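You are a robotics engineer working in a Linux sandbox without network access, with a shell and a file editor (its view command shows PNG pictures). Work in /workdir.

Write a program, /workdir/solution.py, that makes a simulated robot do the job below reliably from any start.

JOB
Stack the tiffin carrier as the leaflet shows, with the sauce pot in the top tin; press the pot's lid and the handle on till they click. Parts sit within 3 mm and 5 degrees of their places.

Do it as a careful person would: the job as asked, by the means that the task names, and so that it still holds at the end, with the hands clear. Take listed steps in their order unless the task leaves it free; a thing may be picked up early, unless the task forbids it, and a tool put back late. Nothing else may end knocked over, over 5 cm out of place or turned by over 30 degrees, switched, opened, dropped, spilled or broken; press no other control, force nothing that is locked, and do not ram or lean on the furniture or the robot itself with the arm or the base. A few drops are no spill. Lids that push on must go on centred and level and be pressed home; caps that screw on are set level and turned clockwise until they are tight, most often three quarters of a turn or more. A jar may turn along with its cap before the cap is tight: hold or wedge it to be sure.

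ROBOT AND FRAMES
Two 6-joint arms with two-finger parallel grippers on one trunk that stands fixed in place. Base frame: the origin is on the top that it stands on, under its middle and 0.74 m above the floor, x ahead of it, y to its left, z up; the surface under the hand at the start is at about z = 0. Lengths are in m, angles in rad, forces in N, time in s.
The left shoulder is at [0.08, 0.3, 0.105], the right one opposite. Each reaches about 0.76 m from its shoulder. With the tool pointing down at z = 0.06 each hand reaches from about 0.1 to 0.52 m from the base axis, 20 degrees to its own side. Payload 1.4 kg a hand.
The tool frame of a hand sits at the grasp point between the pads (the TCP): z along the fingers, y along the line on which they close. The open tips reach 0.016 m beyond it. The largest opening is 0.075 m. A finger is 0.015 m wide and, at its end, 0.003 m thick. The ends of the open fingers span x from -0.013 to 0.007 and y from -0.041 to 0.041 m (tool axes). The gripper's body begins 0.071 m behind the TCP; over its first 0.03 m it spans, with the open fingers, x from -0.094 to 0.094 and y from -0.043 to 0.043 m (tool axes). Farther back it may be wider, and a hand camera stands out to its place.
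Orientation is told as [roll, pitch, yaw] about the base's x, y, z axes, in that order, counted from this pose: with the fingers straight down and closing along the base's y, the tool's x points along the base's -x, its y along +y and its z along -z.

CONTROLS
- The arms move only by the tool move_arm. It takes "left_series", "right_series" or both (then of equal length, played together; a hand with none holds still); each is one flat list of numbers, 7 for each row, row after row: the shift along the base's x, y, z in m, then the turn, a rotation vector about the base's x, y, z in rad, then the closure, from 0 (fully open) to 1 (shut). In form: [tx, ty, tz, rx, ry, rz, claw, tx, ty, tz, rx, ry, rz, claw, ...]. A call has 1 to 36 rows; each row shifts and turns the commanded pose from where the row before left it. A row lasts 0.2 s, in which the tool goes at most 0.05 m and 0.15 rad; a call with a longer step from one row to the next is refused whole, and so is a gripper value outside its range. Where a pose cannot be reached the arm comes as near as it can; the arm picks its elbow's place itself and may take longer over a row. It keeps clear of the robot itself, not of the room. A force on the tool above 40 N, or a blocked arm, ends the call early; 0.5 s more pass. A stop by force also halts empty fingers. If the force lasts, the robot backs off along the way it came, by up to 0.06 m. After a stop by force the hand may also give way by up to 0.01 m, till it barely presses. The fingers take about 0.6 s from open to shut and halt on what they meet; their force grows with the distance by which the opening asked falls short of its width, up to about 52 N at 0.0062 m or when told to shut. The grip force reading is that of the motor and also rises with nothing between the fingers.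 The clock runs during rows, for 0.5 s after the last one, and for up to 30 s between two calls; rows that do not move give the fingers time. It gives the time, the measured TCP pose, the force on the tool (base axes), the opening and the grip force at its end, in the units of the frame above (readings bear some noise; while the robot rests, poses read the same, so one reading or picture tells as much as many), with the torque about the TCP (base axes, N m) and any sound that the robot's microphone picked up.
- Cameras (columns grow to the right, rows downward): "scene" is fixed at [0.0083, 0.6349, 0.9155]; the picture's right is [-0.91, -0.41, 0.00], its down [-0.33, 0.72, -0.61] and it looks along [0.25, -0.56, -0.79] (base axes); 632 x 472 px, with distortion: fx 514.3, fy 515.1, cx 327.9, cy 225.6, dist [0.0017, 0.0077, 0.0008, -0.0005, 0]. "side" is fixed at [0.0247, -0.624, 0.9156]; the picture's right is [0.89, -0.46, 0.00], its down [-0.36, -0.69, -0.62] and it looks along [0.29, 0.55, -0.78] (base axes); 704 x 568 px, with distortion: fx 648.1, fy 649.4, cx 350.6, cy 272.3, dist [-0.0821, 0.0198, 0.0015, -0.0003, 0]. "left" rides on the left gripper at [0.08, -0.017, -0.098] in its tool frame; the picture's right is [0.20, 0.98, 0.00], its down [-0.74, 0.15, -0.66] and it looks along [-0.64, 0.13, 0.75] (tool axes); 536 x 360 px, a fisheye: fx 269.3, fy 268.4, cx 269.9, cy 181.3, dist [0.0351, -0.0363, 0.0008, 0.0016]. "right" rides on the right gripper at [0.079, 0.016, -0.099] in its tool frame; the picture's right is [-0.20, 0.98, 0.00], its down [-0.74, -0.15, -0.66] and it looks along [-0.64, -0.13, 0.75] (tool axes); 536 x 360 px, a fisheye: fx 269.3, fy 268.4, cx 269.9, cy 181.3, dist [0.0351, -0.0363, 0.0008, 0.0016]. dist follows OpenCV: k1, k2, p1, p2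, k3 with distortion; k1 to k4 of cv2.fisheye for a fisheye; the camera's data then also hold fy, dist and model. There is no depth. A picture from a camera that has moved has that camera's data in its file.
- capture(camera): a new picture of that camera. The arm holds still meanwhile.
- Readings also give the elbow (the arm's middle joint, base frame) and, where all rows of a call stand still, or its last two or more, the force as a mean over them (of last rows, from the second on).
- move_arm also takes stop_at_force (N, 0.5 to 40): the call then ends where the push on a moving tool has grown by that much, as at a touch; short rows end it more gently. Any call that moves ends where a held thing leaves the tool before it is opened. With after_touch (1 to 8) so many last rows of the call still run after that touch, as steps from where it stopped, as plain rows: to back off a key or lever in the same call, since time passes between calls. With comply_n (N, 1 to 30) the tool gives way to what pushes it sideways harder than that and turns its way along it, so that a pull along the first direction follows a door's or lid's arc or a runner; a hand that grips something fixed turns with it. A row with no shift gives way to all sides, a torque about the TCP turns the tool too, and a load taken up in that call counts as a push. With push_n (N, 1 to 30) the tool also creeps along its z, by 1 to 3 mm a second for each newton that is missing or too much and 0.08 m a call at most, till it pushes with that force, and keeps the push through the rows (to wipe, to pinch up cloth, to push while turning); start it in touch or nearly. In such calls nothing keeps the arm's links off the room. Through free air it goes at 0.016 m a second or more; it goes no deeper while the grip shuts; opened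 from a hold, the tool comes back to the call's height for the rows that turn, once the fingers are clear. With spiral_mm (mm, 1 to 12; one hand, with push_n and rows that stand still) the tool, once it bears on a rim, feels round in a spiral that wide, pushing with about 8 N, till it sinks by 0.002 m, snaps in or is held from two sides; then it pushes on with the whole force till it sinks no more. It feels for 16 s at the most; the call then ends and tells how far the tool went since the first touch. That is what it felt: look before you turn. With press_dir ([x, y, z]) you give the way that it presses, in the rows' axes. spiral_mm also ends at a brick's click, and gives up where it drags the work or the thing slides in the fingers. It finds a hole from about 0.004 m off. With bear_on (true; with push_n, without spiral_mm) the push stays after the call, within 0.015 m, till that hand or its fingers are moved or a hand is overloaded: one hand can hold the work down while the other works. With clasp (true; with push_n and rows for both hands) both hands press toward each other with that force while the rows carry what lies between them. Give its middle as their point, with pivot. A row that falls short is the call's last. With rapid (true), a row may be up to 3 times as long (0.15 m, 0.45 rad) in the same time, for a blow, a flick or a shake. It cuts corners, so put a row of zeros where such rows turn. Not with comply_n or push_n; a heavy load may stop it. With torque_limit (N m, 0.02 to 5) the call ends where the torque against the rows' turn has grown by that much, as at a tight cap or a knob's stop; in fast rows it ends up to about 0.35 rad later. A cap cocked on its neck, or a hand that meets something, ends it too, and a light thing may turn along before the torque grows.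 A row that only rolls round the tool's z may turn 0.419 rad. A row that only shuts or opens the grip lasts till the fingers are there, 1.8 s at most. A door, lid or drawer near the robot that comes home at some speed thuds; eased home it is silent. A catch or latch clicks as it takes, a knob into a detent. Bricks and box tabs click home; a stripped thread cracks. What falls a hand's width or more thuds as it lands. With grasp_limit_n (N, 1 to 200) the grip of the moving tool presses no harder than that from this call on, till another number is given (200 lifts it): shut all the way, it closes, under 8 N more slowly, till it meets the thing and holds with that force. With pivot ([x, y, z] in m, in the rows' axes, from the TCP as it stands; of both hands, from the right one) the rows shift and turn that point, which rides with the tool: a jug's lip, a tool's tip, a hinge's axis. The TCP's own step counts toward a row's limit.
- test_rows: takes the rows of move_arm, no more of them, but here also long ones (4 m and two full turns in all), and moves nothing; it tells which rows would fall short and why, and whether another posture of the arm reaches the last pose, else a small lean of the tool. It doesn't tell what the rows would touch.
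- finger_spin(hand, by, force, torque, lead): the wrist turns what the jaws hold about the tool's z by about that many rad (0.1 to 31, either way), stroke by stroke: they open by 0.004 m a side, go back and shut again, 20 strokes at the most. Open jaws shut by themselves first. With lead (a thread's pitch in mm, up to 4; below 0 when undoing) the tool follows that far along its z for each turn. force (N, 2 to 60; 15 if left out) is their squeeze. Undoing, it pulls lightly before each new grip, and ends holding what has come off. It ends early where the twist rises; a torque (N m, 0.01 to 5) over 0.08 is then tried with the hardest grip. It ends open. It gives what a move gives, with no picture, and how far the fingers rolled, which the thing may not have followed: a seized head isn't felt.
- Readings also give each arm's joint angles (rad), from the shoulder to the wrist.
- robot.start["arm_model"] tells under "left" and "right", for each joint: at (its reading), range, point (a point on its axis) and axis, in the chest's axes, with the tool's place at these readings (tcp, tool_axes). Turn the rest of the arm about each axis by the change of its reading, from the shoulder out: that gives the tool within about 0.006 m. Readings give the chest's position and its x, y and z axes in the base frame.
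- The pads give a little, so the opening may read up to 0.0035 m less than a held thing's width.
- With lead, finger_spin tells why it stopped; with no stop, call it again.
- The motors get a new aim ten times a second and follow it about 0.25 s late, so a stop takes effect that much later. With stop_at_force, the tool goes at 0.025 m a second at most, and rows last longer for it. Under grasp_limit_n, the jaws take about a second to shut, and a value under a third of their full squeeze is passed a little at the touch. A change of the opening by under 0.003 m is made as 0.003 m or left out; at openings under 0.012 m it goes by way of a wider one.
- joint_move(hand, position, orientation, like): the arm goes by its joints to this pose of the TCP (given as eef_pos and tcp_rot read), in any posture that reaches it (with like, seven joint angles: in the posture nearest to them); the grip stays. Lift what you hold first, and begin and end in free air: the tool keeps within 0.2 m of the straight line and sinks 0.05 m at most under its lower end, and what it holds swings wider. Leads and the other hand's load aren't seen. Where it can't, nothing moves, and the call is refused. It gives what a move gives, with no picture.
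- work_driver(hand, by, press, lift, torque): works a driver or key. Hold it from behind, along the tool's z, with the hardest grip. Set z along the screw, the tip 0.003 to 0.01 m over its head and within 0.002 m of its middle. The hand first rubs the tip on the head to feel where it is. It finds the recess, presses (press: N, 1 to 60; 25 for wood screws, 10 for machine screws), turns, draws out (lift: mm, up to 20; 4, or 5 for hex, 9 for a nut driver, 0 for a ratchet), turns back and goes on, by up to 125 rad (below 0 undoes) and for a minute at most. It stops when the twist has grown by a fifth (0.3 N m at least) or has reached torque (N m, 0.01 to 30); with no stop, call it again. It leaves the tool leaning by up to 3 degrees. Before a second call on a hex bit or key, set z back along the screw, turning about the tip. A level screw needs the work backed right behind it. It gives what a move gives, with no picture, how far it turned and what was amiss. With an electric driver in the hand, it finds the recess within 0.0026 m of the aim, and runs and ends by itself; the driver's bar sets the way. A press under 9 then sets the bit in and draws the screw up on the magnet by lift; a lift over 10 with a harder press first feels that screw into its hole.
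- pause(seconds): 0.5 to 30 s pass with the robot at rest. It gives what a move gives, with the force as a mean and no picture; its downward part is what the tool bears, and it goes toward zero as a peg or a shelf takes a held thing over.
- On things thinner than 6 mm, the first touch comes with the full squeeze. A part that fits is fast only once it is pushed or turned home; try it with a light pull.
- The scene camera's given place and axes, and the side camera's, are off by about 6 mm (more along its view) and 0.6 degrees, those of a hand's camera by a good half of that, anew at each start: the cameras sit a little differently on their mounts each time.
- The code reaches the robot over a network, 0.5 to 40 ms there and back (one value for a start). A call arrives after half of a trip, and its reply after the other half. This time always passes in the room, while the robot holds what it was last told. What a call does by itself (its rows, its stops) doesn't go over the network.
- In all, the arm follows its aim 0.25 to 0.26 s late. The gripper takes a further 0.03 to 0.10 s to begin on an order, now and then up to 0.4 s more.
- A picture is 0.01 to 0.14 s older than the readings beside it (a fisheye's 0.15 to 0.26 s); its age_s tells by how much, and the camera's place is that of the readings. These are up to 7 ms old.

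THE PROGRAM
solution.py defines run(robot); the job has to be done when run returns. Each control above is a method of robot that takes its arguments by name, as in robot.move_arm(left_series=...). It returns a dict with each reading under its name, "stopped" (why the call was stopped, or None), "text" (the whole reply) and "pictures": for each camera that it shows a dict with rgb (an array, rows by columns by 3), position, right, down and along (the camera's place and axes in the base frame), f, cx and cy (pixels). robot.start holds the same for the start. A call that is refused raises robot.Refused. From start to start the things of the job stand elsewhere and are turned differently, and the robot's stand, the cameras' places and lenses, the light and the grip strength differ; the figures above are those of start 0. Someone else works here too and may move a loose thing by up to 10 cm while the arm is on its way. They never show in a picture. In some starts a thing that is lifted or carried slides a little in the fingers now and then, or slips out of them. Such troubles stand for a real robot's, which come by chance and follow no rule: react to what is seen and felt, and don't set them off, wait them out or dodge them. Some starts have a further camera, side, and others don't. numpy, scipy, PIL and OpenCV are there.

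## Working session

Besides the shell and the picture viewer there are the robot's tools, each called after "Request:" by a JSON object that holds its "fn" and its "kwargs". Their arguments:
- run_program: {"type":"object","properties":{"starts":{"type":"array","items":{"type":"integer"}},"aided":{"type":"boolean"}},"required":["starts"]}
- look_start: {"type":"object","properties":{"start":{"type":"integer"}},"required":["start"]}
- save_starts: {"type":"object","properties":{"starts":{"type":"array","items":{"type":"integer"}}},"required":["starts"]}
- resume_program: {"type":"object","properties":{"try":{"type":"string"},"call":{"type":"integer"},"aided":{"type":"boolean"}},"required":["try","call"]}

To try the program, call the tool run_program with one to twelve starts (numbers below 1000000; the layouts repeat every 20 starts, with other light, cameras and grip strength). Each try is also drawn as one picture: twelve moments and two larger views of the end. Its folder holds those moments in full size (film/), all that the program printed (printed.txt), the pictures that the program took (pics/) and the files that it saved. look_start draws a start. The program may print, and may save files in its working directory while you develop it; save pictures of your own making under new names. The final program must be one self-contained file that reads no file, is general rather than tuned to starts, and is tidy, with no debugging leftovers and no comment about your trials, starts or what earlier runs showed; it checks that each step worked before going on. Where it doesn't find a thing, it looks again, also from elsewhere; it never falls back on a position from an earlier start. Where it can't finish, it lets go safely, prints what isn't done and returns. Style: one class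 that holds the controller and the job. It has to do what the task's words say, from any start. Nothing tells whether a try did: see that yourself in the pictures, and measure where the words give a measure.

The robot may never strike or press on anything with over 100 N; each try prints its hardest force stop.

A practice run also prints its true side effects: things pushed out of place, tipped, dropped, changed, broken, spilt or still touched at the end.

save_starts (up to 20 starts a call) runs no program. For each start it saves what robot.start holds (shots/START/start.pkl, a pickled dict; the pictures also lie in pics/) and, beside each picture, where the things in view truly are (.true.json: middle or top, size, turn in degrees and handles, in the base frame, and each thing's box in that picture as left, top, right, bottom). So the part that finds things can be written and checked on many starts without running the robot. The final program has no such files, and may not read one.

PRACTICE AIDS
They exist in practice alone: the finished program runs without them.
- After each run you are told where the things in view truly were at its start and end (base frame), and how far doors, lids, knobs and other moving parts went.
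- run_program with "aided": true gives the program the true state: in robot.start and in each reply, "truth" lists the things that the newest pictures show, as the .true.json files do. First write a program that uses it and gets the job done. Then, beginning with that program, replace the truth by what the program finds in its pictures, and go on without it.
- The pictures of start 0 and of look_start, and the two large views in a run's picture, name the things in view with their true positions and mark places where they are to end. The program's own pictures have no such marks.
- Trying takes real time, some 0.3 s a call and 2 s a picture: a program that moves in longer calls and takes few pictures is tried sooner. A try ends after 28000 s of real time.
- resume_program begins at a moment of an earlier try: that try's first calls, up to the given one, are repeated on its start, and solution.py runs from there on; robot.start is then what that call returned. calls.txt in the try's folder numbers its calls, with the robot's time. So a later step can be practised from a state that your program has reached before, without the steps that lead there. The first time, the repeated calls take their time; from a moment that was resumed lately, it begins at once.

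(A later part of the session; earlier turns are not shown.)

```bash
cd /workdir && cat src/b_see.py
```

```text
class TiffinJob:
    """The controller of both arms and the job that it does."""

    def __init__(self, robot):
        self.robot = robot
        self.reading = robot.start
        self.lenses = dict(robot.start['pictures'])
        self.random = np.random.default_rng(0)
        self.posture = {hand: joints_for(hand, self.read_tool(hand)) for hand in SIDE}
        self.mount = {hand: inv(self.read_tool(hand)) @ camera_pose(self.lenses[hand]) for hand in SIDE}
        self.opening = dict.fromkeys(SIDE, OPEN)
        self.at_rest = True
        self.holder = {}
        self.hints = {name: [] for name in SHAPES}
        self.misses = dict.fromkeys(SHAPES, 0)
        self.done = []
        self.clicked = set()
        self.setbacks = 0
        self.balance = {}
        self.value, self.index, self.cov = {}, {}, np.zeros((0, 0))
        for camera in self.lenses:
            if camera in SIDE:
                self.believe((camera, 'root'), np.zeros(6), spread(10, 7, 0.8, 0.3))
                self.believe((camera, 'joints'), np.zeros(6), np.diag(np.square([.7, 1, 1.5, 3, 2, 3])) * DEG ** 2)
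                self.believe((camera, 'mount'), np.zeros(6), spread(3.5, 3.5, 0.4, 0.4))
                self.believe((camera, 'play'), np.zeros(6), self.play(camera))
            else:
                self.believe((camera, 'mount'), np.zeros(6), spread(6, 10, 0.7, 0.7))
        for camera, picture in self.lenses.items():
            self.balance[camera] = self.grey_of(picture)

    # ------------------------------------------------------------ what is believed

    def believe(self, key, value, cov):
        """Sets six numbers of the filter afresh: a part's pose, or errors of an arm or camera."""
        if key not in self.index:
            self.index[key] = len(self.cov) + np.arange(6)
            self.cov = np.pad(self.cov, (0, 6))
        at = self.index[key]
        self.value[key] = value
        self.cov[at, :] = self.cov[:, at] = 0
        self.doubt(key, cov)

    def doubt(self, key, cov):
        self.cov[np.ix_(self.index[key], self.index[key])] += cov

    def play(self, hand):
        return spread(1.3, 1.3, 0.4, 0.4) if hand in self.holder.values() else spread(0.6, 0.6, 0.15, 0.15)

    def age_play(self, hand, travel):
        """The play that was measured in an arm's joints holds only near where it was measured."""
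        key, kept = (hand, 'play'), 0.95 * np.exp(-travel / 0.15)
        self.value[key] = self.value[key] * kept
        self.cov[self.index[key], :] *= kept
        self.cov[:, self.index[key]] *= kept
        self.doubt(key, (1 - kept ** 2) * self.play(hand))

    def read_tool(self, hand):
        T = shift(self.reading[hand + '_eef_pos'])
        T[:3, :3] = Rotation.from_euler('xyz', self.reading[hand + '_tcp_rot']).as_matrix()
        return T @ FINGERS_DOWN

    def gap(self, hand):
        return self.reading[hand + '_finger_gap']

    def root_error(self, hand):
        return shift(arm_root(hand)) @ pose(self.value[hand, 'root']) @ shift(-arm_root(hand))

    def tool(self, hand, q=None):
        """Where the tool truly is at joint readings q (the present ones if left out)."""
        q = self.posture[hand] if q is None else q
        arm = tool_at(hand, q + self.value[hand, 'joints'])
        return self.root_error(hand) @ arm @ pose(self.value[hand, 'play'])

    def joints_to(self, hand, T):
        """The joint readings at which the tool truly is at T."""
        arm = inv(self.root_error(hand)) @ T @ inv(pose(self.value[hand, 'play']))
        return joints_for(hand, arm) - self.value[hand, 'joints']

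    def camera_on_tool(self, hand):
        return pose(self.value[hand, 'mount']) @ self.mount[hand]

    def camera(self, camera):
        if camera in SIDE:
            return self.tool(camera) @ self.camera_on_tool(camera)
        return camera_pose(self.lenses[camera]) @ pose(self.value[camera, 'mount'])

    def part(self, name):
        if name in self.holder:
            return self.tool(self.holder[name]) @ self.value[name]
        return self.value['frame'] @ self.value[name] if name in self.done else self.value[name]

    def known(self):
        return [name for name in SHAPES if name in self.value]

    def nudge(self, key, by):
        self.value[key] = self.value[key] @ pose(by) if key in SHAPES else self.value[key] + by

    def linearise(self, camera, name):
        """A part's pose in a camera's axes (the base's for None), and its slope in the filter."""
        def relative():
            return inv(self.camera(camera)) @ self.part(name) if camera else self.part(name)
        T = relative()
        slope = np.zeros((6, len(self.cov)))
        for key in list(self.value):
            if key in (name, name in self.done and 'frame') or key[0] in (camera, self.holder.get(name)):
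                kept = self.value[key]
                for column, by in zip(self.index[key], np.eye(6) * 1e-5):
                    self.nudge(key, by)
                    slope[:, column] = step_of(inv(T) @ relative()) / 1e-5
                    self.value[key] = kept
        return T, slope

    def surprise(self, camera, name, seen, weight):
        """How badly a measured pose, with its weight matrix, agrees with what is believed."""
        T, slope = self.linearise(camera, name)
        miss = weight @ step_of(inv(T) @ seen)
        return miss @ np.linalg.solve(weight @ slope @ self.cov @ slope.T @ weight.T + np.eye(len(weight)), miss)

    def fuse(self, camera, name, seen, weight):
        """Takes in a measured pose of a part with its weight matrix."""
        before, change = dict(self.value), np.zeros(len(self.cov))
        for _ in range(2):
            T, slope = self.linearise(camera, name)
            slope = weight @ slope
            scatter = slope @ self.cov @ slope.T + np.eye(len(weight))
            gain = np.linalg.solve(scatter, slope @ self.cov).T
            change = gain @ (weight @ step_of(inv(T) @ seen) + slope @ change)
            self.value = dict(before)
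            for key in before:
                self.nudge(key, change[self.index[key]])
        self.cov = self.cov - gain @ scatter @ gain.T
        self.cov = (self.cov + self.cov.T) / 2

    # ------------------------------------------------------------ pictures

    def grey_of(self, picture):
        """The colour of the grey work top in a picture."""
        spots = np.array([[x, y, 0] for x in np.arange(0.15, 0.55, 0.01) for y in np.arange(-0.5, 0.5, 0.01)])
        uv = pixels(picture, placed(inv(camera_pose(picture)), spots))
        uv = uv[in_picture(picture, uv)].astype(int)
        rgb = picture['rgb'][uv[:, 1], uv[:, 0]] + 5.0
        rgb = rgb[rgb.mean(1) > 0.7 * np.median(rgb.mean(1))]
        return np.median(rgb / rgb.mean(1, keepdims=True), 0)

    def prepare(self, camera, picture):
        """Adds brightness and colour channels and their slopes to a picture."""
        rgb = cv2.GaussianBlur((picture['rgb'] / self.balance[camera]).astype(np.float32), (0, 0), 0.6)
        opponent = np.array([[1 / 3, .707, .408], [1 / 3, -.707, .408], [1 / 3, 0, -.816]], np.float32)
        channels = rgb @ opponent
        channels /= max(np.percentile(channels[..., 0], 60), 20)
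        smooth = cv2.GaussianBlur(channels, (0, 0), 0.6)
        return dict(picture, camera=camera, channels=channels, maps={},
                    chroma=cv2.GaussianBlur(np.log(rgb + 10) @ opponent[:, 1:], (0, 0), 1.0),
                    slopes=[cv2.Sobel(smooth, -1, dx, 1 - dx, ksize=1) / 2 for dx in (1, 0)])

    def snap(self, camera):
        self.settle()
        return self.prepare(camera, self.robot.capture(camera=camera)['pictures'][camera])

    @staticmethod
    def response(change, cue):
        """How much a change of the channels, going outward, looks like an edge of this kind."""
        if cue == 'any':
            return np.sqrt(np.square(change).sum(-1))
        dark, _, paint = cue.rpartition(' on ')
        if paint == 'dark':
            return change[..., 0]
        hue = PAINTS[paint][0] * DEG
        gain = change[..., 1] * float(np.cos(hue)) + change[..., 2] * float(np.sin(hue))
        if dark:
            return change[..., 0] + np.maximum(gain, 0)
        return -gain * (2.0 if paint in ('cream', 'pink', 'wood') else 1.3)

    def edge_map(self, view, cue, blur):
        """Edge strength, up to 255, for each of 16 outward directions, blurred by so many pixels."""
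        if (cue, blur) not in view['maps']:
            if blur:
                maps = [cv2.GaussianBlur(m, (0, 0), blur) for m in self.edge_map(view, cue, 0)]
            else:
                dx, dy = view['slopes']
                ways = [self.response(dx * float(c) + dy * float(s), cue) for c, s, _ in circle(16)]
                maps = [np.maximum(ways[i] - 1.5 * np.maximum(ways[i - 4], ways[i - 12]), 0) for i in range(16)]
                maps = [(255 * m / (m + 0.025)).astype(np.uint8) for m in maps]
            view['maps'][cue, blur] = np.array(maps)
        return view['maps'][cue, blur]

    @staticmethod
    def painted(view, paint, uv):
        inside = in_picture(view, uv, 1)
        u, v = np.moveaxis(np.where(inside[..., None], uv + 0.5, 0).astype(int), -1, 0)
        if paint == 'dark':
            return inside & (view['channels'][v, u, 0] < 0.75)
        hue, width, least, most = PAINTS[paint]
        a, b = np.moveaxis(view['chroma'][v, u], -1, 0)
        off = (np.arctan2(b, a) / DEG - hue + 180) % 360 - 180
        return inside & (np.abs(off) <= width) & (np.hypot(a, b) >= least) & (np.hypot(a, b) < most)

    def hidden_by(self, name, T, eye, points, grow):
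        eye, points = placed(inv(T), eye[None])[0], placed(inv(T), points)
        hidden = np.any([hides(planes, eye, points, grow) for planes in SHAPES[name]['solids']], 0)
        if 'hollow' in SHAPES[name] and eye[2] > SHAPES[name]['hollow'][1] * MM:
            radius, top, _ = np.array(SHAPES[name]['hollow']) * MM
            through = eye + (points - eye) * ((top - eye[2]) / (points[:, 2] - eye[2] - 1e-9))[:, None]
            hidden &= np.maximum(np.hypot(*through.T[:2]), np.hypot(*points.T[:2]) - 0.5 * MM) > radius
        return hidden

    def hidden_by_arm(self, hand, eye, points, own):
        back = inv(self.tool(hand))
        near, far = placed(back, eye[None])[0], placed(back, points)
        hidden = np.any([hides(planes, near, far, 1.5 * MM) for planes in hand_solids(round(self.gap(hand), 3))], 0)
        balls = self.arm_balls(hand, self.posture[hand])
        balls = balls[-sum(map(len, LINK_BALLS)) - (0 if own else 5):]
        ray = points - eye
        t = ((balls[:, :3] - eye) @ ray.T / np.square(ray).sum(1)).clip(0, 1)
        miss = np.linalg.norm(eye + t[..., None] * ray - balls[:, None, :3], axis=2)
        return hidden | (miss < 0.85 * balls[:, 3:]).any(0)

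    def in_sight(self, camera, spots, but=None):
        """Which spots a camera sees, with no arm or known part before them."""
        T = self.camera(camera)
        seen = in_picture(self.lenses[camera], pixels(self.lenses[camera], placed(inv(T), spots)))
        for name in self.known():
            if name != but:
                seen &= ~self.hidden_by(name, self.part(name), T[:3, 3], spots, 0.7 * MM)
        for hand in SIDE:
            seen &= ~self.hidden_by_arm(hand, T[:3, 3], spots, hand == camera)
        return seen

    def visible(self, view, name, T, points):
        """Which points of a part, at pose T in the camera's axes, are in sight."""
        own = self.hidden_by(name, T, np.zeros(3), placed(T, points), -0.8 * MM)
        return ~own & self.in_sight(view['camera'], placed(self.camera(view['camera']) @ T, points), name)

    def samples(self, view, name, T, which='edges'):
        """The visible edge samples of a part: pixels, outward normals, and how the pixels move with it."""
        points, tangents, outward, cues, pitch = outline(SHAPES[name][which], inv(T)[:3, 3])
        uv = pixels(view, placed(T @ pose(np.vstack([np.zeros(6), np.eye(6) * 1e-5])), points))
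        motion = np.moveaxis(uv[1:] - uv[0], 0, -1) / 1e-5
        along, out = [(motion[..., :3] @ way[..., None])[..., 0] for way in (tangents, outward)]
        normals = unit(along[:, ::-1] * [1, -1])
        normals *= np.where((normals * out).sum(1) < 0, -1, 1)[:, None]
        weights = np.minimum(np.linalg.norm(along, axis=1) * pitch / 3, 1.5)
        keep = self.visible(view, name, T, points)
        return dict(uv=uv[0][keep], motion=motion[keep], normals=normals[keep], cues=cues[keep],
                    slope=(normals[:, None] @ motion)[keep, 0], weights=weights[keep],
                    share=weights[keep].sum() / weights.sum())

    def edge_score(self, view, seen, steps, blur):
        """The mean edge strength under the samples, for each of many small moves of their part."""
        rows, columns = view['rgb'].shape[:2]
        way = np.round(np.arctan2(*seen['normals'].T[::-1]) * 8 / np.pi).astype(int) % 16
        total, thin = np.zeros(len(steps)), 1 + len(way) // 150
        for cue in sorted(set(seen['cues'])):
            k = np.flatnonzero(seen['cues'] == cue)[::thin]
            u, v = [(steps @ seen['motion'][k, i].T + seen['uv'][k, i] + 0.5).astype(int).clip(0, size - 1)
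                    for i, size in enumerate((columns, rows))]
            total += self.edge_map(view, cue, blur)[way[k], v, u] @ seen['weights'][k]
        return total * thin / 255 / (seen['weights'].sum() + 3)

    def align(self, view, name, T, cov, which='edges', tries=1):
        """Searches round pose T, as far as cov allows, and yields good matches of the outline."""
        seen, prior = self.samples(view, name, T, which), inv(cov)
        if len(seen['uv']) < 12:
            return

        def draw(seen, about, cov, count, blur):
            steps = self.random.normal(size=(count, 6)) @ np.linalg.cholesky(cov).T
            steps[0] = 0
            odds = 0.004 * (((steps + about) @ prior) * (steps + about)).sum(1) / (1 + blur)
            return steps[np.argsort(odds - self.edge_score(view, seen, steps, blur))]

        reach = reach_of(seen, cov)
        blur = 3 if reach > 8 else 2 if reach > 2.5 else 1
        starts = draw(seen, np.zeros(6), 1.4 * cov, int(np.clip(1500 * reach, 1000, 9000)), blur)[:400]
        for _ in range(tries):
            best = T @ pose(starts[0])
            for size, sharper in ((2.5, 2), (1.6, 1), (1.0, 1), (0.5, 0))[2 * (blur == 1):]:
                local = self.samples(view, name, best, which) if size in (2.5, 1.0) else local
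                if len(local['uv']) < 12:
                    break
                tight = inv(prior + 6 * local['slope'].T @ local['slope'] / len(local['uv']) / size ** 2 / 2)
                step = draw(local, step_of(inv(T) @ best), tight, 900, sharper)[:3].mean(0)
                best, local = best @ pose(step), dict(local, uv=local['uv'] + local['motion'] @ step)
            else:
                yield best
            for taken in (starts[0], step_of(inv(T) @ best)):
                starts = starts[np.square((starts - taken) @ seen['slope'].T).mean(1) > 2.5 ** 2]
            if not len(starts):
                return

    def match(self, view, seen, reach):
        """For each sample, the offset of the best edge along its normal, its strength, and
        whether it runs the right way."""
        normals, tangents = seen['normals'][:, None], seen['normals'][:, None, ::-1] * [1, -1]
        offsets = np.arange(-reach - 1, reach + 1.01, 0.25)
        line = seen['uv'][:, None] + normals * offsets[:, None]
        lines = [cv2.remap(view['channels'], (line + k * tangents).astype(np.float32), None,
                           cv2.INTER_LINEAR, borderMode=cv2.BORDER_REPLICATE) for k in (-1.2, 0, 1.2)]
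        profile, offsets = sum(lines) / 3, offsets[4:-4]
        change, askew = (profile[:, 6:] - profile[:, :-6]) / 1.5, (lines[2] - lines[0])[:, 4:-4] / 2.4
        strength = np.zeros(change.shape[:2])
        for cue in set(seen['cues']):
            strength[seen['cues'] == cue] = self.response(change[seen['cues'] == cue], cue)
        left, middle, right = strength[:, :-2], strength[:, 1:-1], strength[:, 2:]
        peaks = np.where((middle >= left) & (middle > right), middle, 0).clip(0)
        at = np.arange(len(line)), (np.sqrt(peaks) * np.exp(-0.5 * (offsets / reach) ** 2)).argmax(1)
        bend = np.minimum(left[at] - 2 * middle[at] + right[at], -1e-6)
        true_way = np.linalg.norm(askew[at], axis=1) < 0.45 * np.linalg.norm(change[:, 1:-1][at], axis=1) + 0.004
        return offsets[at[1]] + (0.125 * (left[at] - right[at]) / bend).clip(-0.2, 0.2), peaks[at], true_way

    def support(self, view, seen):
        """The share of the samples that lie on an edge."""
        if not len(seen['uv']):
            return 0.0
        offset, strength, true_way = self.match(view, seen, 1.5)
        return ((np.abs(offset) < 1) & (strength > 0.014) & true_way) @ seen['weights'] / (seen['weights'].sum() + 2)

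    def refine(self, view, name, T, cov, which='edges'):
        """Fits the outline to a fraction of a pixel. Gives the pose, its weight matrix, the share
        of the visible outline that lies on an edge and the share that is visible."""
        start, prior = T, inv(cov)
        for reach in (2.5, 2.0, 1.5):
            seen = self.samples(view, name, T, which)
            if len(seen['uv']) < 12:
                return None
            offset, strength, true_way = self.match(view, seen, reach)
            trust = seen['weights'] * (0.3 + 0.7 * true_way) * strength ** 2 / (strength ** 2 + 0.03 ** 2) / 0.6 ** 2
            change, slope = np.zeros(6), seen['slope']
            for _ in range(5):
                weights = trust / (1 + np.square((offset - slope @ change) / (0.3 * reach))) ** 2
                information, pull = slope.T @ (slope * weights[:, None]), slope.T @ (weights * offset)
                change = np.linalg.solve(information + prior, pull - prior @ step_of(inv(start) @ T))
            last, T = T, T @ pose(change)
        floor = np.sqrt(spread(0.2, 0.2, 0.2, 0.2))
        sizes, ways = np.linalg.eigh(floor @ information @ floor)
        sizes, ways = sizes[sizes > 1e-3], ways[:, sizes > 1e-3]
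        free = ways @ (ways.T @ floor @ (pull - information @ change) / sizes)
        return dict(pose=T, measured=last @ pose(change + floor @ free),
                    weight=np.sqrt(sizes / (1 + sizes))[:, None] * ways.T @ inv(floor),
                    support=self.support(view, dict(seen, uv=seen['uv'] + seen['motion'] @ change)),
                    share=seen['share'], length=seen['weights'].sum())

    def best_fit(self, view, name, T, cov, which='edges', tries=1):
        """The best of several fits near pose T, or None."""
        best = None
        for start in self.align(view, name, T, cov, which, tries):
            fit = self.refine(view, name, start, cov, which)
            if fit and (best is None or fit['support'] > best['support']):
                best = fit
                if fit['support'] > 0.88:
                    break
        return best

    def has_colours(self, view, name, T):
        """Whether the visible patches of a part have the colours that they should."""
        eye = inv(T)[:3, 3]
        for paint, patch in SHAPES[name].get('patches', {}).items():
            if name == 'handle':
                patch = patch + unit((eye - patch) * [0, 1, 1]) * 9 * MM
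            else:
                patch = placed(spin('z', np.arctan2(eye[1], eye[0])), patch)
            patch = patch[self.visible(view, name, T, patch)]
            from_above = paint in TINS + ('white',) and np.hypot(*eye[:2]) < patch[:, 0].max(initial=0) + 0.2 * eye[2]
            if len(patch) > 1 and not from_above and self.painted(view, paint, pixels(view, placed(T, patch))).mean() < 0.4:
                return False
        return True

    def convincing(self, view, name, fit, least):
        return (fit is not None and fit['length'] > 12 and fit['support'] > least
                and self.has_colours(view, name, fit['pose']))

    def proven(self, view, name, fit):
        """Whether a fit is good enough to stand without anything known before."""
        if not self.convincing(view, name, fit, PROOF[name]) or fit['share'] < 0.6:
            return False
        if 'marks' in SHAPES[name] and self.support(view, self.samples(view, name, fit['pose'], 'marks')) < 0.4:
            return False
        return name == 'leaflet' or np.linalg.norm(fit['pose'][:3, 3]) < 0.46

    def track(self, view, name, slack):
        """Measures a part near where it is believed to be; slack is how far it may have moved.
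        Gives the fit, False if the part is not there, or None if the picture cannot tell."""
        camera = view['camera']
        T, slope = self.linearise(camera, name)
        seen = self.samples(view, name, T)
        if seen['share'] < 0.25 or seen['weights'].sum() < 14 or np.linalg.norm(T[:3, 3]) > 0.52:
            return None
        near = 2 * slope @ self.cov @ slope.T + spread(0.7, 0.7, 0.7, 0.7)
        unsure = name not in self.holder and reach_of(seen, near) > 7
        fits = []
        for cov in (near, near + slack):
            fit = self.best_fit(view, name, T, cov, tries=3)
            if self.proven(view, name, fit) if unsure else self.convincing(view, name, fit, PROOF[name] - 0.16):
                fits.append(fit)
                if fit['support'] > PROOF[name] and name not in self.holder:
                    break
        if not fits:
            return False if seen['share'] > 0.45 and not unsure else None
        fit = fits[-1] if fits[-1]['support'] > fits[0]['support'] + 0.02 else fits[0]
        measure = camera, name, fit['measured'], fit['weight']
        fit['surprise'] = self.surprise(*measure)
        if fit['surprise'] > 25:
            if fit['support'] < PROOF[name] - 0.08 or unsure:
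                return None
            self.doubt((camera, 'play'), self.play(camera))
            self.doubt(name, slack)
            if self.surprise(*measure) > 20:
                self.doubt(name, 10 * slack)
        self.fuse(*measure)
        return fit
```

```bash
cd /workdir && cat src/c_find.py src/d_plan.py
```

```text
    # ------------------------------------------------------------ finding things

    def resting_poses(self, name):
        """The ways a part can lie on the top, about the spot where its colour or disc is."""
        if name == 'handle':
            lying = shift([0, -48 * MM, 13 * MM]) @ spin('x', -95 * DEG)
            return [(np.eye(4), np.pi), (lying, 2 * np.pi)]
        return [(np.eye(4), SHAPES[name].get('turn', 0))]

    def ring_score(self, view, middles, radii, cue):
        """For each middle, the mean edge strength along level circles round it."""
        back, score = inv(self.camera(view['camera'])).astype(np.float32), np.zeros(len(middles))
        for out, radius in zip(circle(24), itertools.cycle(radii)):
            uv, ahead = [pixels(view, placed(back, (middles + radius * MM * out + way).astype(np.float32)))
                         for way in (0, MM * np.cross(UP, out))]
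            way = np.round(np.arctan2(*(ahead - uv).T[::-1]) * 8 / np.pi).astype(int) + 4
            inside = in_picture(view, uv)
            u, v = np.where(inside[:, None], uv + 0.5, 0).astype(int).T
            score += inside * self.edge_map(view, cue, 2)[way % 16, v, u]
        return score / 24 / 255

    def likely_spots(self, view, name, rest, count):
        """Places on the top where the picture hints at the part, the best first."""
        pitch, camera = 4 * MM, self.camera(view['camera'])
        xs, ys = np.arange(0.08, 0.68, pitch), np.arange(-0.58, 0.66, pitch)
        grid = np.stack(np.meshgrid(xs, ys, [BOARD], indexing='ij'), -1)[:, :, 0]
        if name == 'frame':
            score = in_picture(view, pixels(view, placed(inv(camera), grid))) * 1.0
        else:
            paint, patch = next(iter(SHAPES[name]['patches'].items()))
            middle = placed(rest, patch).mean(0)
            spots = grid + unit((camera[:3, 3] - grid) * [1, 1, 0]) * middle[0] + middle[2] * UP
            hits = self.painted(view, paint, pixels(view, placed(inv(camera), spots)))
            score = cv2.GaussianBlur(hits.astype(np.float32), (0, 0), {'pot': 8, 'lid': 12, 'handle': 12}.get(name, 20) * MM / pitch)
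            score[score < 0.1] = 0
        for other in self.known():
            if other not in (name, 'leaflet', 'frame') and other not in self.holder:
                keep_off = 0.05 if other in TINS + ('cover',) else 0.02
                score[np.linalg.norm((grid - self.part(other)[:3, 3])[..., :2], axis=2) < keep_off] = 0
        if view['camera'] in SIDE:
            score[np.linalg.norm(grid - camera[:3, 3], axis=2) > 0.7] = 0
        if 'leaflet' in self.value:
            score[score > 0] *= ~self.hidden_by('leaflet', self.part('leaflet'), camera[:3, 3], grid[score > 0] + 0.02 * UP, 0)
        middles, least = grid[score > 0], 0.1
        if name == 'frame':
            score[score > 0] = (self.ring_score(view, middles + 3 * MM * UP, [56], 'any')
                                - 1.5 * self.ring_score(view, middles + 3 * MM * UP, [38, 18, 30], 'any'))
            least = 0.03
        elif name in TINS + ('cover',):
            ring = (6, 55, 'cream') if name == 'cover' else (43, 55.4, 'dark on ' + name)
            score[score > 0] = score[score > 0] ** 0.3 * self.ring_score(view, middles + ring[0] * MM * UP, ring[1:2], ring[2])
            least = 0.04
        found = []
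        while len(found) < count and score.max() > least:
            found.append(grid[np.unravel_index(score.argmax(), score.shape)])
            score[np.linalg.norm(grid - found[-1], axis=2) < 0.03] = 0
        return found

    def camera_doubt(self, camera, name, T):
        """How unsure the camera's own pose leaves a part that is truly at T."""
        kept = dict(self.value), self.cov.copy(), dict(self.index)
        self.believe(name, T, np.zeros((6, 6)))
        slope = self.linearise(camera, name)[1]
        cov = slope @ self.cov @ slope.T
        self.value, self.cov, self.index = kept
        return cov

    def best_turn(self, view, name, T, which, span, blur, about=np.eye(4)):
        """Turns a part about the z axis of another frame in it till its edges match best."""
        options = T @ about @ spin('z', np.arange(0, span, 6 * DEG)) @ inv(about)
        scores = []
        for option in options:
            seen = self.samples(view, name, option, which)
            scores.append(self.edge_score(view, seen, np.zeros((1, 6)), blur)[0] * seen['share'] ** 0.2)
        return options[np.argmax(scores)]

    def fit_at(self, view, name, spot, rest, span):
        """Fits a part that the picture shows at a spot of the top, turned any way."""
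        back = inv(self.camera(view['camera']))
        T = back @ shift(spot)
        tilt = {'pot': 11, 'lid': 9, 'frame': 0.3, 'handle': 3}.get(name, 4)
        wide = self.camera_doubt(view['camera'], name, shift(spot)) + spread(60, 3, tilt, 5 if name == 'handle' else 1)
        across = np.linalg.svd(inv(T)[None, :3, 3])[2][1:] @ np.eye(3, 6)
        wide = inv(inv(wide) + across.T @ across / ((7 if name in TINS else 5) * MM) ** 2)
        near, unturned = spread(1.5, 1.5, 2, 4), spread(0, 0, 0, 30)
        if name == 'handle':
            T = self.best_turn(view, name, T @ rest, 'edges', span, 3, inv(rest))
            turn = np.kron(np.eye(2), (inv(T) @ back)[:3, :3])
            return self.best_fit(view, name, T, turn @ wide @ turn.T + spread(2, 2, 2, 2), tries=4)
        if 'body' not in SHAPES[name]:
            return self.best_fit(view, name, T, wide, tries=8)
        fit = self.best_fit(view, name, T, wide, 'body', 4)
        if not self.convincing(view, name, fit, 0.55):
            return None
        if name == 'frame':
            T = self.best_turn(view, name, back @ shift((inv(back) @ fit['pose'])[:3, 3]), 'marks', span, 3)
            turn = np.kron(np.eye(2), (inv(T) @ back)[:3, :3])
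            near = turn @ inv(inv(wide + unturned) + fit['weight'].T @ fit['weight'] / 16) @ turn.T
            near[5, :] = near[:, 5] = 0
            return self.best_fit(view, name, T, near + spread(1, 1, 1, 4), tries=4)
        return self.best_fit(view, name, self.best_turn(view, name, fit['pose'], 'marks', span, 1), near)

    def fits_on_stack(self, view, name):
        """Fits of a part that may have come to rest in or over its place."""
        place = inv(self.camera(view['camera'])) @ self.place_of(name)[0]
        heights = range(0, STEPS[name]['entry'], 16) if self.setbacks else []
        return [self.best_fit(view, name, place @ shift(UP * height * MM), spread(3 if name in TINS else 9, 7, 5, 2), tries=2)
                for height in heights]

    def detect(self, view, name):
        """Looks for a part anywhere on the top; where the picture only hints at it, that is noted."""
        eye, fits = self.camera(view['camera'])[:3, 3], []
        for rest, span in self.resting_poses(name):
            spots = self.likely_spots(view, name, rest, 3)
            self.hints[name] += spots[:2]
            for spot in spots:
                if np.linalg.norm(spot - eye) < 0.5:
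                    fits.append(self.fit_at(view, name, spot, rest, span))
                    if self.proven(view, name, fits[-1]):
                        break
        if name == self.next_part() and 'frame' in self.value:
            fits += self.fits_on_stack(view, name)
        fits = [fit for fit in fits if self.proven(view, name, fit)]
        if not fits:
            return None
        fit = max(fits, key=lambda f: f['support'])
        self.adopt(view, name, fit)
        return fit

    def adopt(self, view, name, fit):
        """Starts the belief about a part from one fit."""
        T = self.camera(view['camera']) @ fit['pose']
        self.believe(name, T, spread(40, 40, 15, 15))
        if name != 'handle' and T[2, 3] < 0.035:
            level = shift(T[:3, 3] * [1, 1, 0] + UP * (5 * MM if name == 'leaflet' else BOARD)) @ spin('z', yaw_of(T))
            height, tilt = {'frame': (0.3, 0.1), 'leaflet': (2, 0.5)}.get(name, (4, 10))
            self.fuse(None, name, level, np.diag([0, 0, 1 / (height * MM), 1 / (tilt * DEG), 1 / (tilt * DEG), 0])[2:5])
        self.fuse(view['camera'], name, fit['measured'], fit['weight'] * (0.1 if name == 'leaflet' else 1))
        self.hints[name], self.misses[name] = [], 0

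    def detect_leaflet(self, view):
        """Looks for the leaflet's stand, which the arms have to keep off, behind the frame."""
        back, frame = inv(self.camera(view['camera'])), self.part('frame')[:3, 3]
        fits = []
        for dx, dy in itertools.product((0.11, 0.16), (-0.08, 0, 0.08)):
            T = shift([frame[0] + dx, frame[1] + dy, 5 * MM])
            wide = self.camera_doubt(view['camera'], 'leaflet', T) + spread(22, 2, 0.5, 4)
            fit = self.best_fit(view, 'leaflet', back @ T, wide, tries=2)
            if self.proven(view, 'leaflet', fit):
                fits.append(fit)
        if fits:
            self.adopt(view, 'leaflet', max(fits, key=lambda f: f['support']))
            self.hints = {name: [] for name in SHAPES}
        return bool(fits)

    # ------------------------------------------------------------ planning

    @contextlib.contextmanager
    def imagine(self, postures):
        """Lets the arms stand in other postures for a while, in thought only."""
        real = self.posture
        self.posture = {**real, **postures}
        try:
            yield
        finally:
            self.posture = real

    def held(self, hand):
        return next((name for name, holder in self.holder.items() if holder == hand), None)

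    def arm_balls(self, hand, q, gap=None):
        """Balls (x, y, z, radius) that cover an arm, the gripper's first."""
        gap = self.gap(hand) if gap is None else gap
        links = self.root_error(hand) @ np.array(arm_links(hand, q + self.value[hand, 'joints']))
        groups = zip(links[[3, 0, 1, 2]], [hand_balls(hand, gap)] + LINK_BALLS)
        return np.concatenate([np.concatenate([placed(T, b[:, :3]), np.broadcast_to(
            b[:, 3:], T.shape[:-2] + (len(b), 1))], -1) for T, b in groups], -2)

    def loaded_balls(self, hand, q):
        """Balls that cover an arm and what it holds."""
        balls, name = self.arm_balls(hand, q), self.held(hand)
        if name is None:
            return balls
        skin = placed(self.tool(hand, q) @ self.value[name], SHAPES[name]['skin'])
        return np.concatenate([balls, np.concatenate([skin, 0 * skin[..., :1]], -1)], -2)

    def part_distance(self, name, points):
        """How far points are from a part, as far as that is under a hand's width."""
        shape, local = SHAPES[name], placed(inv(self.part(name)), points)
        distance = np.full(points.shape[:-1], 0.2)
        near = np.abs(local).max(-1) < {'leaflet': 1, 'frame': 0.32}.get(name, 0.18)
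        local = local[near]
        outside = np.min([depth_outside(planes, local) for planes in shape.get('bulk', shape['solids'])], 0)
        if 'hollow' in shape:
            radius, _, floor = np.array(shape['hollow']) * MM
            outside = np.maximum(outside, np.minimum(radius - np.hypot(*local.T[:2]), local[:, 2] - floor))
        distance[near] = outside
        return distance

    def clearance(self, hand, balls, ignore=(), floor=BOARD, crowd=()):
        """For each posture's balls, the least distance to the parts, the room and the robot."""
        points, radii = balls[..., :3], balls[..., 3]
        height = points[..., 2] - floor
        height[:, HAND_BALLS:HAND_BALLS + 2] = 1
        if ignore:
            height[:, BLADE_BALLS] = 1
        rooms = [height] + [depth_outside(planes, points) + 0.02 * (radii > 0.044) for planes in FIXTURES]
        rooms += [self.part_distance(name, points) for name in self.known()
                  if name not in ignore and name not in self.holder]
        if 'frame' in self.value:
            rooms.append(np.maximum(0.56 - np.abs(points[..., 1] - self.part('frame')[1, 3] - 0.0), points[..., 2] - 0.08))
        if 'frame' not in self.value or 'leaflet' not in self.value:
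            front = self.part('frame')[0, 3] + 0.12 if 'frame' in self.value else 0
            rooms.append(np.maximum(depth_outside(TALL_THINGS, points), front - points[..., 0]))
        room = np.delete(np.min(rooms, 0) - radii, HAND_BALLS, 1).min(-1)
        others = np.vstack([self.loaded_balls(OTHER[hand], self.posture[OTHER[hand]]), *crowd]
                           + [[*arm_root(OTHER[hand])[:2], 0.04, 0.06]])
        room = np.minimum(room, self.ball_gaps(balls, others) - 0.008)
        own_base = np.broadcast_to([*arm_root(hand)[:2], 0.04, 0.06], (len(balls), 1, 4))
        own = np.concatenate([balls[:, HAND_BALLS:HAND_BALLS + 8], own_base], 1)
        front = np.delete(balls, np.arange(HAND_BALLS, HAND_BALLS + sum(map(len, LINK_BALLS))), 1)
        return np.minimum(room, self.ball_gaps(front, own))

    def ball_gaps(self, first, second):
        """For each set of balls in first, its least distance to the second balls."""
        if len(first) > 40:
            second = np.broadcast_to(second, (len(first),) + second.shape[-2:])
            return np.concatenate([self.ball_gaps(first[i:i + 40], second[i:i + 40]) for i in range(0, len(first), 40)])
        first, second = first.astype(np.float32), np.swapaxes(second, -1, -2).astype(np.float32)
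        a, b = first[..., :3], second[..., :3, :]
        squares = np.square(a).sum(-1, keepdims=True) + np.square(b).sum(-2, keepdims=True) - 2 * a @ b
        return (np.sqrt(np.abs(squares)) - first[..., 3:] - second[..., 3:, :]).min((-1, -2))

    def leg(self, hand, start, end, level):
        """Postures from start to end: by the joints, or with the tool on a straight line."""
        t = np.linspace(0, 1, 2 + int(travel_of(end - start) / 0.012))[:, None]
        if not level:
            return start + t * (end - start)
        first = self.tool(hand, start)
        return self.joints_to(hand, moved(first, t * gap_between(first, self.tool(hand, end))))

    def route(self, hand, goal, level):
        """A clear way to a posture, as a list of legs; a level one keeps the load upright."""
        ends = np.array([self.posture[hand], goal])
        end_room = self.clearance(hand, self.loaded_balls(hand, ends), floor=0.05) - 2 * MM
        end_tools, least_room = self.tool(hand, ends), min(0.11, *joint_room(ends)) - 0.02

        def advance(start, end):
            """How far an arm gets on the way between two postures, and whether that is all of it."""
            q = self.leg(hand, start, end, level)
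            away = np.linalg.norm(self.tool(hand, q)[:, None, :3, 3] - end_tools[:, :3, 3], axis=2)
            needed = np.minimum((end_room + 8 * margin * away).min(1), margin)
            clear = (joint_room(q) > least_room) & (np.abs(np.diff(q, axis=0, prepend=q[:1])).max(1) < 0.25)
            clear &= self.clearance(hand, self.loaded_balls(hand, q), floor=0.05) > needed
            return (end, True) if clear.all() else (q[max(clear.argmin() - 2, 0)], False)

        def via(scatter):
            t, noise = self.random.uniform(-0.3, 1.3, 1).clip(0, 1), self.random.normal(size=6) * scatter
            if not level:
                return ends[0] + t * (ends[1] - ends[0]) + noise * [0.4, 0.4, 0.4, 0.5, 0.5, 0.6]
            step = t * gap_between(*end_tools[::-1]) * [1, 1, 1, 0, 0, 1] + noise * [0.1, 0.1, 0.06, 0, 0, 0.6]
            return self.joints_to(hand, moved(end_tools[1], step))

        for margin in (0.025, 0.014, 0.005):
            way = self.connect(ends, advance, via)
            if way:
                return [self.leg(hand, start, end, level) for start, end in zip(way, way[1:])]
        raise Trouble(f'the {hand} arm finds no clear way')

    @staticmethod
    def connect(ends, advance, via):
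        """Grows a tree of clear moves from either end till they meet; gives the corners of the way."""
        trees = [[[ends[0]]], [[ends[1]]]]
        for turn in range(240):
            target = via(0.4 + turn / 160) if turn else ends[1]
            if turn and joint_room(target) < 0.1:
                continue
            for tree in trees[::(-1) ** turn]:
                branch = min(tree, key=lambda corners: travel_of(corners[-1] - target))
                target, met = advance(branch[-1], target)
                tree.append(branch + [target])
            if met:
                corners = trees[0][-1] + trees[1][-1][-2::-1]
                way = corners[:1]
                while len(corners) > 1:
                    skip = next((i for i in range(len(corners) - 1, 1, -1) if advance(corners[0], corners[i])[1]), 1)
                    corners = corners[skip:]
                    way.append(corners[0])
                return way
        return None

    def vantages(self, hand, spot, sight, distances, elevations, crowd=()):
        """Postures from which a hand's camera sees a spot, the best first. The function sight
        tells, for an arm that is imagined there, how good the view is."""
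        draw, count = self.random.uniform, 30000
        camera = (shift(spot) @ spin('z', draw(0, 2 * np.pi, count))
                  @ spin('y', (90 + draw(*elevations, count)) * DEG) @ shift(-UP * draw(*distances, (count, 1)))
                  @ spin('z', draw(0, 2 * np.pi, count)) @ spin('y', draw(-25, 25, count) * DEG)
                  @ spin('x', -draw(8, 22, count) * DEG))
        q = self.joints_to(hand, camera @ inv(self.camera_on_tool(hand)))
        q = q[joint_room(q) > 0.12][:1500 if len(crowd) else 500]
        if len(q):
            q = q[self.clearance(hand, self.loaded_balls(hand, q), floor=0.05, crowd=crowd) > 0.03]
        effort = travel_of(q - self.posture[hand]) + 0.5 * travel_of(q - PARK)
        scored = []
        for i in np.argsort(effort)[:60]:
            with self.imagine({hand: q[i]}):
                scored.append((sight() - 0.15 * effort[i], i))
        return [q[i] for _, i in sorted(scored, reverse=True)]

    def share_seen(self, camera, name):
        view = dict(self.lenses[camera], camera=camera)
        return self.samples(view, name, inv(self.camera(camera)) @ self.part(name))['share']

    def place_of(self, name):
        """Where a part belongs, turned in each of the ways that fit."""
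        step = STEPS[name]
        below = self.part(step['on'])
        level = shift(placed(below, UP[None] * step['height'] * MM)[0]) @ spin('z', yaw_of(self.part('frame')))
        return level @ like_turns(name)

    def way_in(self, name, place):
        """A part's poses before the rods, over its place, and on down into it."""
        across = self.part('frame')[:3, 1]
        hover = STEPS[name]['hover'] * MM * UP
        offsets = [hover + 4 * MM * UP - 0.06 * across * np.sign(across[0])] + [hover * t for t in np.linspace(1, 0, 5)]
        return np.array([shift(offset) @ place for offset in offsets])

    def backed_off(self, name, tool, by):
        """Tool poses from which open fingers can go straight to a grasp, or leave it."""
        return tool @ shift(-UP * by) if name == 'handle' else shift(UP * by) @ tool

    def ease(self, hand, name, tools, finger_room):
        """How easily an arm goes through rows of tool poses: 1 is with room to spare, under 0 not at all."""
        q = self.joints_to(hand, tools)
        ease = np.minimum(joint_room(q).min(0) / 0.15, 1.0)
        able = ease > 0
        if able.any():
            with self.imagine({OTHER[hand]: PARK}):
                balls = self.arm_balls(hand, q[:, able].reshape(-1, 6), (STEPS[name]['width'] + finger_room) * MM)
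                room = self.clearance(hand, balls, ignore=(name,)).reshape(len(q), -1).min(0)
            ease[able] = np.minimum(ease[able], (room + 2 * MM) / 0.014)
        return ease - 0.03 * np.abs(q[-1, ..., 3:]).sum(-1)

    def ease_of_taking(self, hand, name, part):
        """For each like turn of a part that lies at this pose and each grasp, the ease and the tool's pose."""
        tools = part @ like_turns(name)[:, None] @ STEPS[name]['grasps']
        ease = self.ease(hand, name, np.array([shift(UP * 0.05) @ tools, self.backed_off(name, tools, 0.045),
                                               self.backed_off(name, tools, 0.02), tools]), TAKING_ROOM)
        if name not in TINS:
            ease = np.minimum(ease, 2.5 - np.abs(tools[..., 2, 1]) / np.sin(15 * DEG))
            ease -= 0.5 * np.abs(tools[..., 2, 1])
        return ease, tools

    def ease_of_placing(self, hand, name, grasps):
        """For each like turn of a part's place and each grasp, the ease of setting it in."""
        tools = self.way_in(name, self.place_of(name))[:, :, None] @ grasps
        ease = self.ease(hand, name, np.concatenate([self.backed_off(name, tools[-1:], 0.022), tools]), LEAVING_ROOM)
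        if 'click' in STEPS[name]:
            q = self.joints_to(hand, tools[-1])
            pressing = q + lead_for(hand, q, HARDEST_PRESS * np.eye(6)[2])
            ease = np.minimum(ease, 0.4 + joint_room(pressing) / 0.2)
        return ease

    def choose_grasp(self, name, part):
        """The ease, the hand and the tool's pose on the part that suit both taking it from this
        pose and placing it; where nothing suits both, those that suit taking it."""
        options = []
        for hand in SIDE:
            grasps = STEPS[name]['grasps']
            taking, tools = self.ease_of_taking(hand, name, part)
            placing = self.ease_of_placing(hand, name, grasps).max(0)
            both = np.minimum(taking, placing)
            merit = both + 0.1 * (taking + placing) - 0.3 * grasps[:, 2, 2] * (name != 'handle')
            merit += self.random.normal(size=merit.shape) * 0.03 * min(self.setbacks, 3)
            merit = np.where(both > 0, merit, taking - tools[..., 2, 2] - 10)
            best = np.unravel_index(merit.argmax(), merit.shape)
            options.append((merit[best], taking[best], both[best], hand, inv(part) @ tools[best]))
        return max(options, key=lambda option: option[0])[1:]
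```

```bash
cd /workdir && cat src/e_move.py src/f_look.py
```

```text
    # ------------------------------------------------------------ moving

    def note(self, reply):
        """Takes in the readings of a reply."""
        self.reading, self.at_rest = reply, True
        if 'click' in reply['text']:
            self.clicked.add(self.next_part())
        for hand in SIDE:
            q = joints_for(hand, self.read_tool(hand))
            travel = travel_of(q - self.posture[hand])
            self.posture[hand] = q
            if travel > 0.3 * MM:
                self.age_play(hand, travel)
                self.at_rest = False

    def settle(self):
        for _ in range(8):
            if not self.at_rest:
                self.note(self.robot.pause(seconds=0.5))

    def send(self, hand, steps, **options):
        """Plays rows of shifts and turns; tells whether all of them ran."""
        rows = np.column_stack([steps, np.full(len(steps), 1 - self.opening[hand] / OPEN)])
        for first in range(0, len(rows), 36):
            self.note(self.robot.move_arm(**{hand + '_series': rows[first:first + 36].ravel().tolist()}, **options))
            if self.reading['stopped'] or 'out of reach' in self.reading['text']:
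                return False
        return True

    def follow(self, hand, legs, pace, **options):
        """Moves along legs of postures by so much a row, easing into and out of each."""
        steps = []
        for q in legs:
            along = np.concatenate([[0], np.cumsum(travel_of(np.diff(q, axis=0)) + 1e-9)])
            turn = np.linalg.norm(gap_between(*tool_at(hand, np.array([q[:-1], q[1:]])))[:, 3:], axis=1).sum()
            count = int(max(along[-1] / pace, turn / (4 * pace))) + 1
            speeds = np.array([0.5] + [1] * count + [0.5, 0.2]) if count > 1 else np.ones(1)
            marks = np.concatenate([[0], np.cumsum(speeds)]) * along[-1] / speeds.sum()
            tools = tool_at(hand, np.stack([np.interp(marks, along, joint) for joint in q.T], 1))
            for step in gap_between(tools[:-1], tools[1:]):
                pieces = int(max(np.linalg.norm(step[:3]) / 0.045, np.linalg.norm(step[3:]) / 0.14)) + 1
                steps += [step / pieces] * pieces
            steps.append(np.zeros(6))
        ran = self.send(hand, np.array(steps), **options)
        self.settle()
        return ran

    def travel(self, hand, goal):
        """Takes an arm to a posture through free air."""
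        for _ in range(4):
            if travel_of(goal - self.posture[hand]) < 0.02:
                return
            loaded = self.held(hand) is not None
            self.follow(hand, self.route(hand, goal, loaded), 0.016 if loaded else 0.025)
            self.check_hold(hand)
        raise Trouble(f'the {hand} arm does not get where it should')

    def glide(self, hand, target, pace=0.008, **options):
        """Moves the tool on a straight line to a true pose."""
        q = self.leg(hand, self.posture[hand], self.joints_to(hand, target), True)
        q[0] = self.posture[hand]
        return self.follow(hand, [q], pace, **options)

    def wrench(self, hand):
        force = self.reading.get(hand + '_mean force', self.reading[hand + '_force'])
        return np.concatenate([force, self.reading[hand + '_torque']])

    def creep(self, hand, target, within, firmness=8):
        """Glides to a pose and makes up for what the soft joints leave out. Gives False if
        something holds the tool back with more than firmness."""
        free = self.wrench(hand)
        for _ in range(5):
            miss = gap_between(self.tool(hand), target)
            if np.linalg.norm(miss[:3]) < within and np.linalg.norm(miss[3:]) < within / 0.07:
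                break
            self.glide(hand, target, stop_at_force=2 * firmness)
            self.check_hold(hand)
            if np.linalg.norm((self.wrench(hand) - free)[:3]) > firmness:
                return False
        return True

    def touch_down(self, hand, steps):
        """Lowers the tool little by little till what it holds stands on something."""
        free = self.wrench(hand)[2]
        for _ in range(steps):
            self.glide(hand, shift(-3 * MM * UP) @ self.tool(hand))
            if self.wrench(hand)[2] - free > 2.5:
                return

    def press(self, hand, name):
        """Pushes straight down through the middle of a part, harder step by step, till it clicks.
        The joints' aims are led so that no force goes sideways."""
        start = aim = self.posture[hand]
        free, felt = self.wrench(hand), np.zeros(6)
        push = np.concatenate([UP, np.cross((self.part(name) - self.tool(hand))[:3, 3], UP)])
        for force in np.linspace(0, HARDEST_PRESS, 8)[1:]:
            if name in self.clicked or travel_of(self.posture[hand] - start) > 0.04:
                break
            last, aim = aim, aim + lead_for(hand, self.posture[hand], force * push - felt)
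            self.follow(hand, [self.leg(hand, last, aim, False)], 0.006)
            felt = force * push + (self.wrench(hand) - free - force * push) * (0.7 if force > 8 else 0)
        self.follow(hand, [self.leg(hand, aim, start, False)], 0.012)

    def set_fingers(self, hand, opening, **options):
        self.opening[hand] = opening
        self.send(hand, np.zeros((3, 6)), **options)
        self.settle()

    def park(self, hand):
        if not self.held(hand):
            self.travel(hand, PARK)

    # ------------------------------------------------------------ looking

    def slack(self, name):
        """How far a part may have moved unnoticed."""
        if name in self.holder:
            return spread(4, 4, 5, 5)
        if name in self.done:
            return spread(1.5, 1, 1.5, 2)
        return spread(3, 0.2, 0.1, 3) if name == 'frame' else spread(4, 2, 3, 4)

    def look(self, camera, names):
        """Takes a picture and measures these parts in it, the nearest first; gives view and fits."""
        view, fits = self.snap(camera), {}
        eye = self.camera(camera)[:3, 3]
        names = [name for name in names if name in self.value and name != 'leaflet' and camera in SIDE]
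        for name in sorted(names, key=lambda n: np.linalg.norm(self.part(n)[:3, 3] - eye) + 0.1 * (n in ('frame', 'handle'))):
            fits[name] = self.track(view, name, self.slack(name))
        return view, fits

    def scan(self, camera, wanted=None):
        """Measures all known parts in a new picture and looks for those that are missing."""
        view, fits = self.look(camera, self.known())
        for name in PROOF:
            lost = fits.get(name) is False or (name == wanted and not fits.get(name))
            if fits.get(name):
                self.misses[name] = 0
            elif name == 'leaflet':
                fits[name] = name in self.value or ('frame' in self.value and self.detect_leaflet(view))
            elif (lost or name not in self.value) and name not in self.holder and name not in self.done:
                self.misses[name] += lost
                fits[name] = self.detect(view, name)
                if self.misses[name] > 1 and not (name == 'frame' and self.done):
                    self.value.pop(name, None)
        return fits

    def go_and_see(self, hand, spot, sight, distances, elevations, crowd=()):
        """Takes a hand's camera to the best vantage on a spot that it can get to."""
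        if self.opening[hand] != OPEN:
            self.set_fingers(hand, OPEN)
        for posture in self.vantages(hand, spot, sight, distances, elevations, crowd)[:3]:
            with contextlib.suppress(Trouble):
                self.travel(hand, posture)
                return
        raise Trouble(f'the {hand} camera finds no vantage')

    def overlook(self, hand, spot, radius, wanted=None):
        """Looks at the ground round a spot from a new side."""
        ring = np.vstack([spot + UP * height + circle(12) * radius * share for share, height in ((0.4, 0.03), (1, 0), (1, 0.05))])
        if wanted in ('frame', 'leaflet'):
            ring = np.vstack([ring, ring + UP * 0.2])
        last = self.camera(hand)[:3, 3]

        def sight():
            eye = self.camera(hand)[:3, 3]
            return (self.in_sight(hand, ring, wanted).mean() - 0.5 * (np.linalg.norm(eye - last) < 0.07)
                    - 0.7 * np.linalg.norm(eye - spot))

        self.park(OTHER[hand])
        self.go_and_see(hand, ring.mean(0), sight, (0.14 + radius, 0.24 + radius), (35, 62))
        return self.scan(hand, wanted)

    def spot_to_try(self, name):
        """Where to look for a part: where it was, where pictures hinted at it, or anywhere."""
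        radius = 0.04 if name in ('pot', 'lid') else 0.08
        if name in self.value:
            return self.part(name)[:3, 3], radius
        if name == 'leaflet':
            return self.part('frame')[:3, 3] + [0.2, 0, 0], 0.22
        middle = self.part('frame')[1, 3] if 'frame' in self.value else 0.05
        taken = [self.part(other)[:3, 3] for other in self.known() if other != 'leaflet']
        hints = np.array([hint for hint in self.hints[name] if abs(hint[1] - middle) < 0.54
                          and all(np.linalg.norm(hint - spot) > 0.06 for spot in taken)])
        if not len(hints):
            return self.random.uniform([0.22, middle - 0.44, 0], [0.5, middle + 0.44, 0]), 0.13
        close = np.linalg.norm(hints[:, None] - hints, axis=2) < 0.06
        close = close[close.sum(1).argmax()]
        self.hints[name] = list(hints[~close])
        return hints[close].mean(0), radius + 0.01

    def find(self, name, attempts=16):
        """Gets a good look at a part, searching for it if need be."""
        for attempt in range(attempts):
            if attempt % 4 == 2 or not (attempt or self.hints[name] or name in self.value):
                self.scan_from_afar()
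                if name == 'leaflet' and name in self.value:
                    return
            spot, radius = self.spot_to_try(name)
            hand = 'left' if spot[1] > 0.15 * (attempt > 0) * (-1) ** attempt else 'right'
            with contextlib.suppress(Trouble):
                if self.overlook(OTHER[hand] if self.held(hand) else hand, spot, radius, name).get(name):
                    return
        raise Trouble(f'the {name} part is not to be found')

    def scan_from_afar(self):
        for hand in SIDE:
            with contextlib.suppress(Trouble):
                self.park(hand)
        for camera in self.lenses:
            if camera not in SIDE:
                self.scan(camera)

    def survey(self):
        """Draws the arms back and looks for all the parts."""
        for hand in SIDE:
            self.follow(hand, [self.leg(hand, self.posture[hand], PARK, False)], 0.025)
        self.scan_from_afar()
        for hand in SIDE:
            for x, y in ((0.42, 0.33), (0.34, 0.08)):
                with contextlib.suppress(Trouble):
                    self.overlook(hand, np.array([x, y * SIDE[hand], 0]), 0.15)
        if 'frame' not in self.value:
            self.find('frame')
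        for hand in SIDE:
            self.tie_to_frame(hand)
        for name in ('leaflet', *STEPS):
            if name not in self.value:
                with contextlib.suppress(Trouble):
                    self.find(name, 5)

    def tie_to_frame(self, hand):
        """Shows the frame to a hand's camera, which calibrates that arm for work at the stack."""
        for _ in range(4):
            if 'frame' not in self.value:
                self.find('frame')
            with contextlib.suppress(Trouble):
                if self.overlook(hand, self.part('frame')[:3, 3], 0.08, 'frame').get('frame'):
                    return
```

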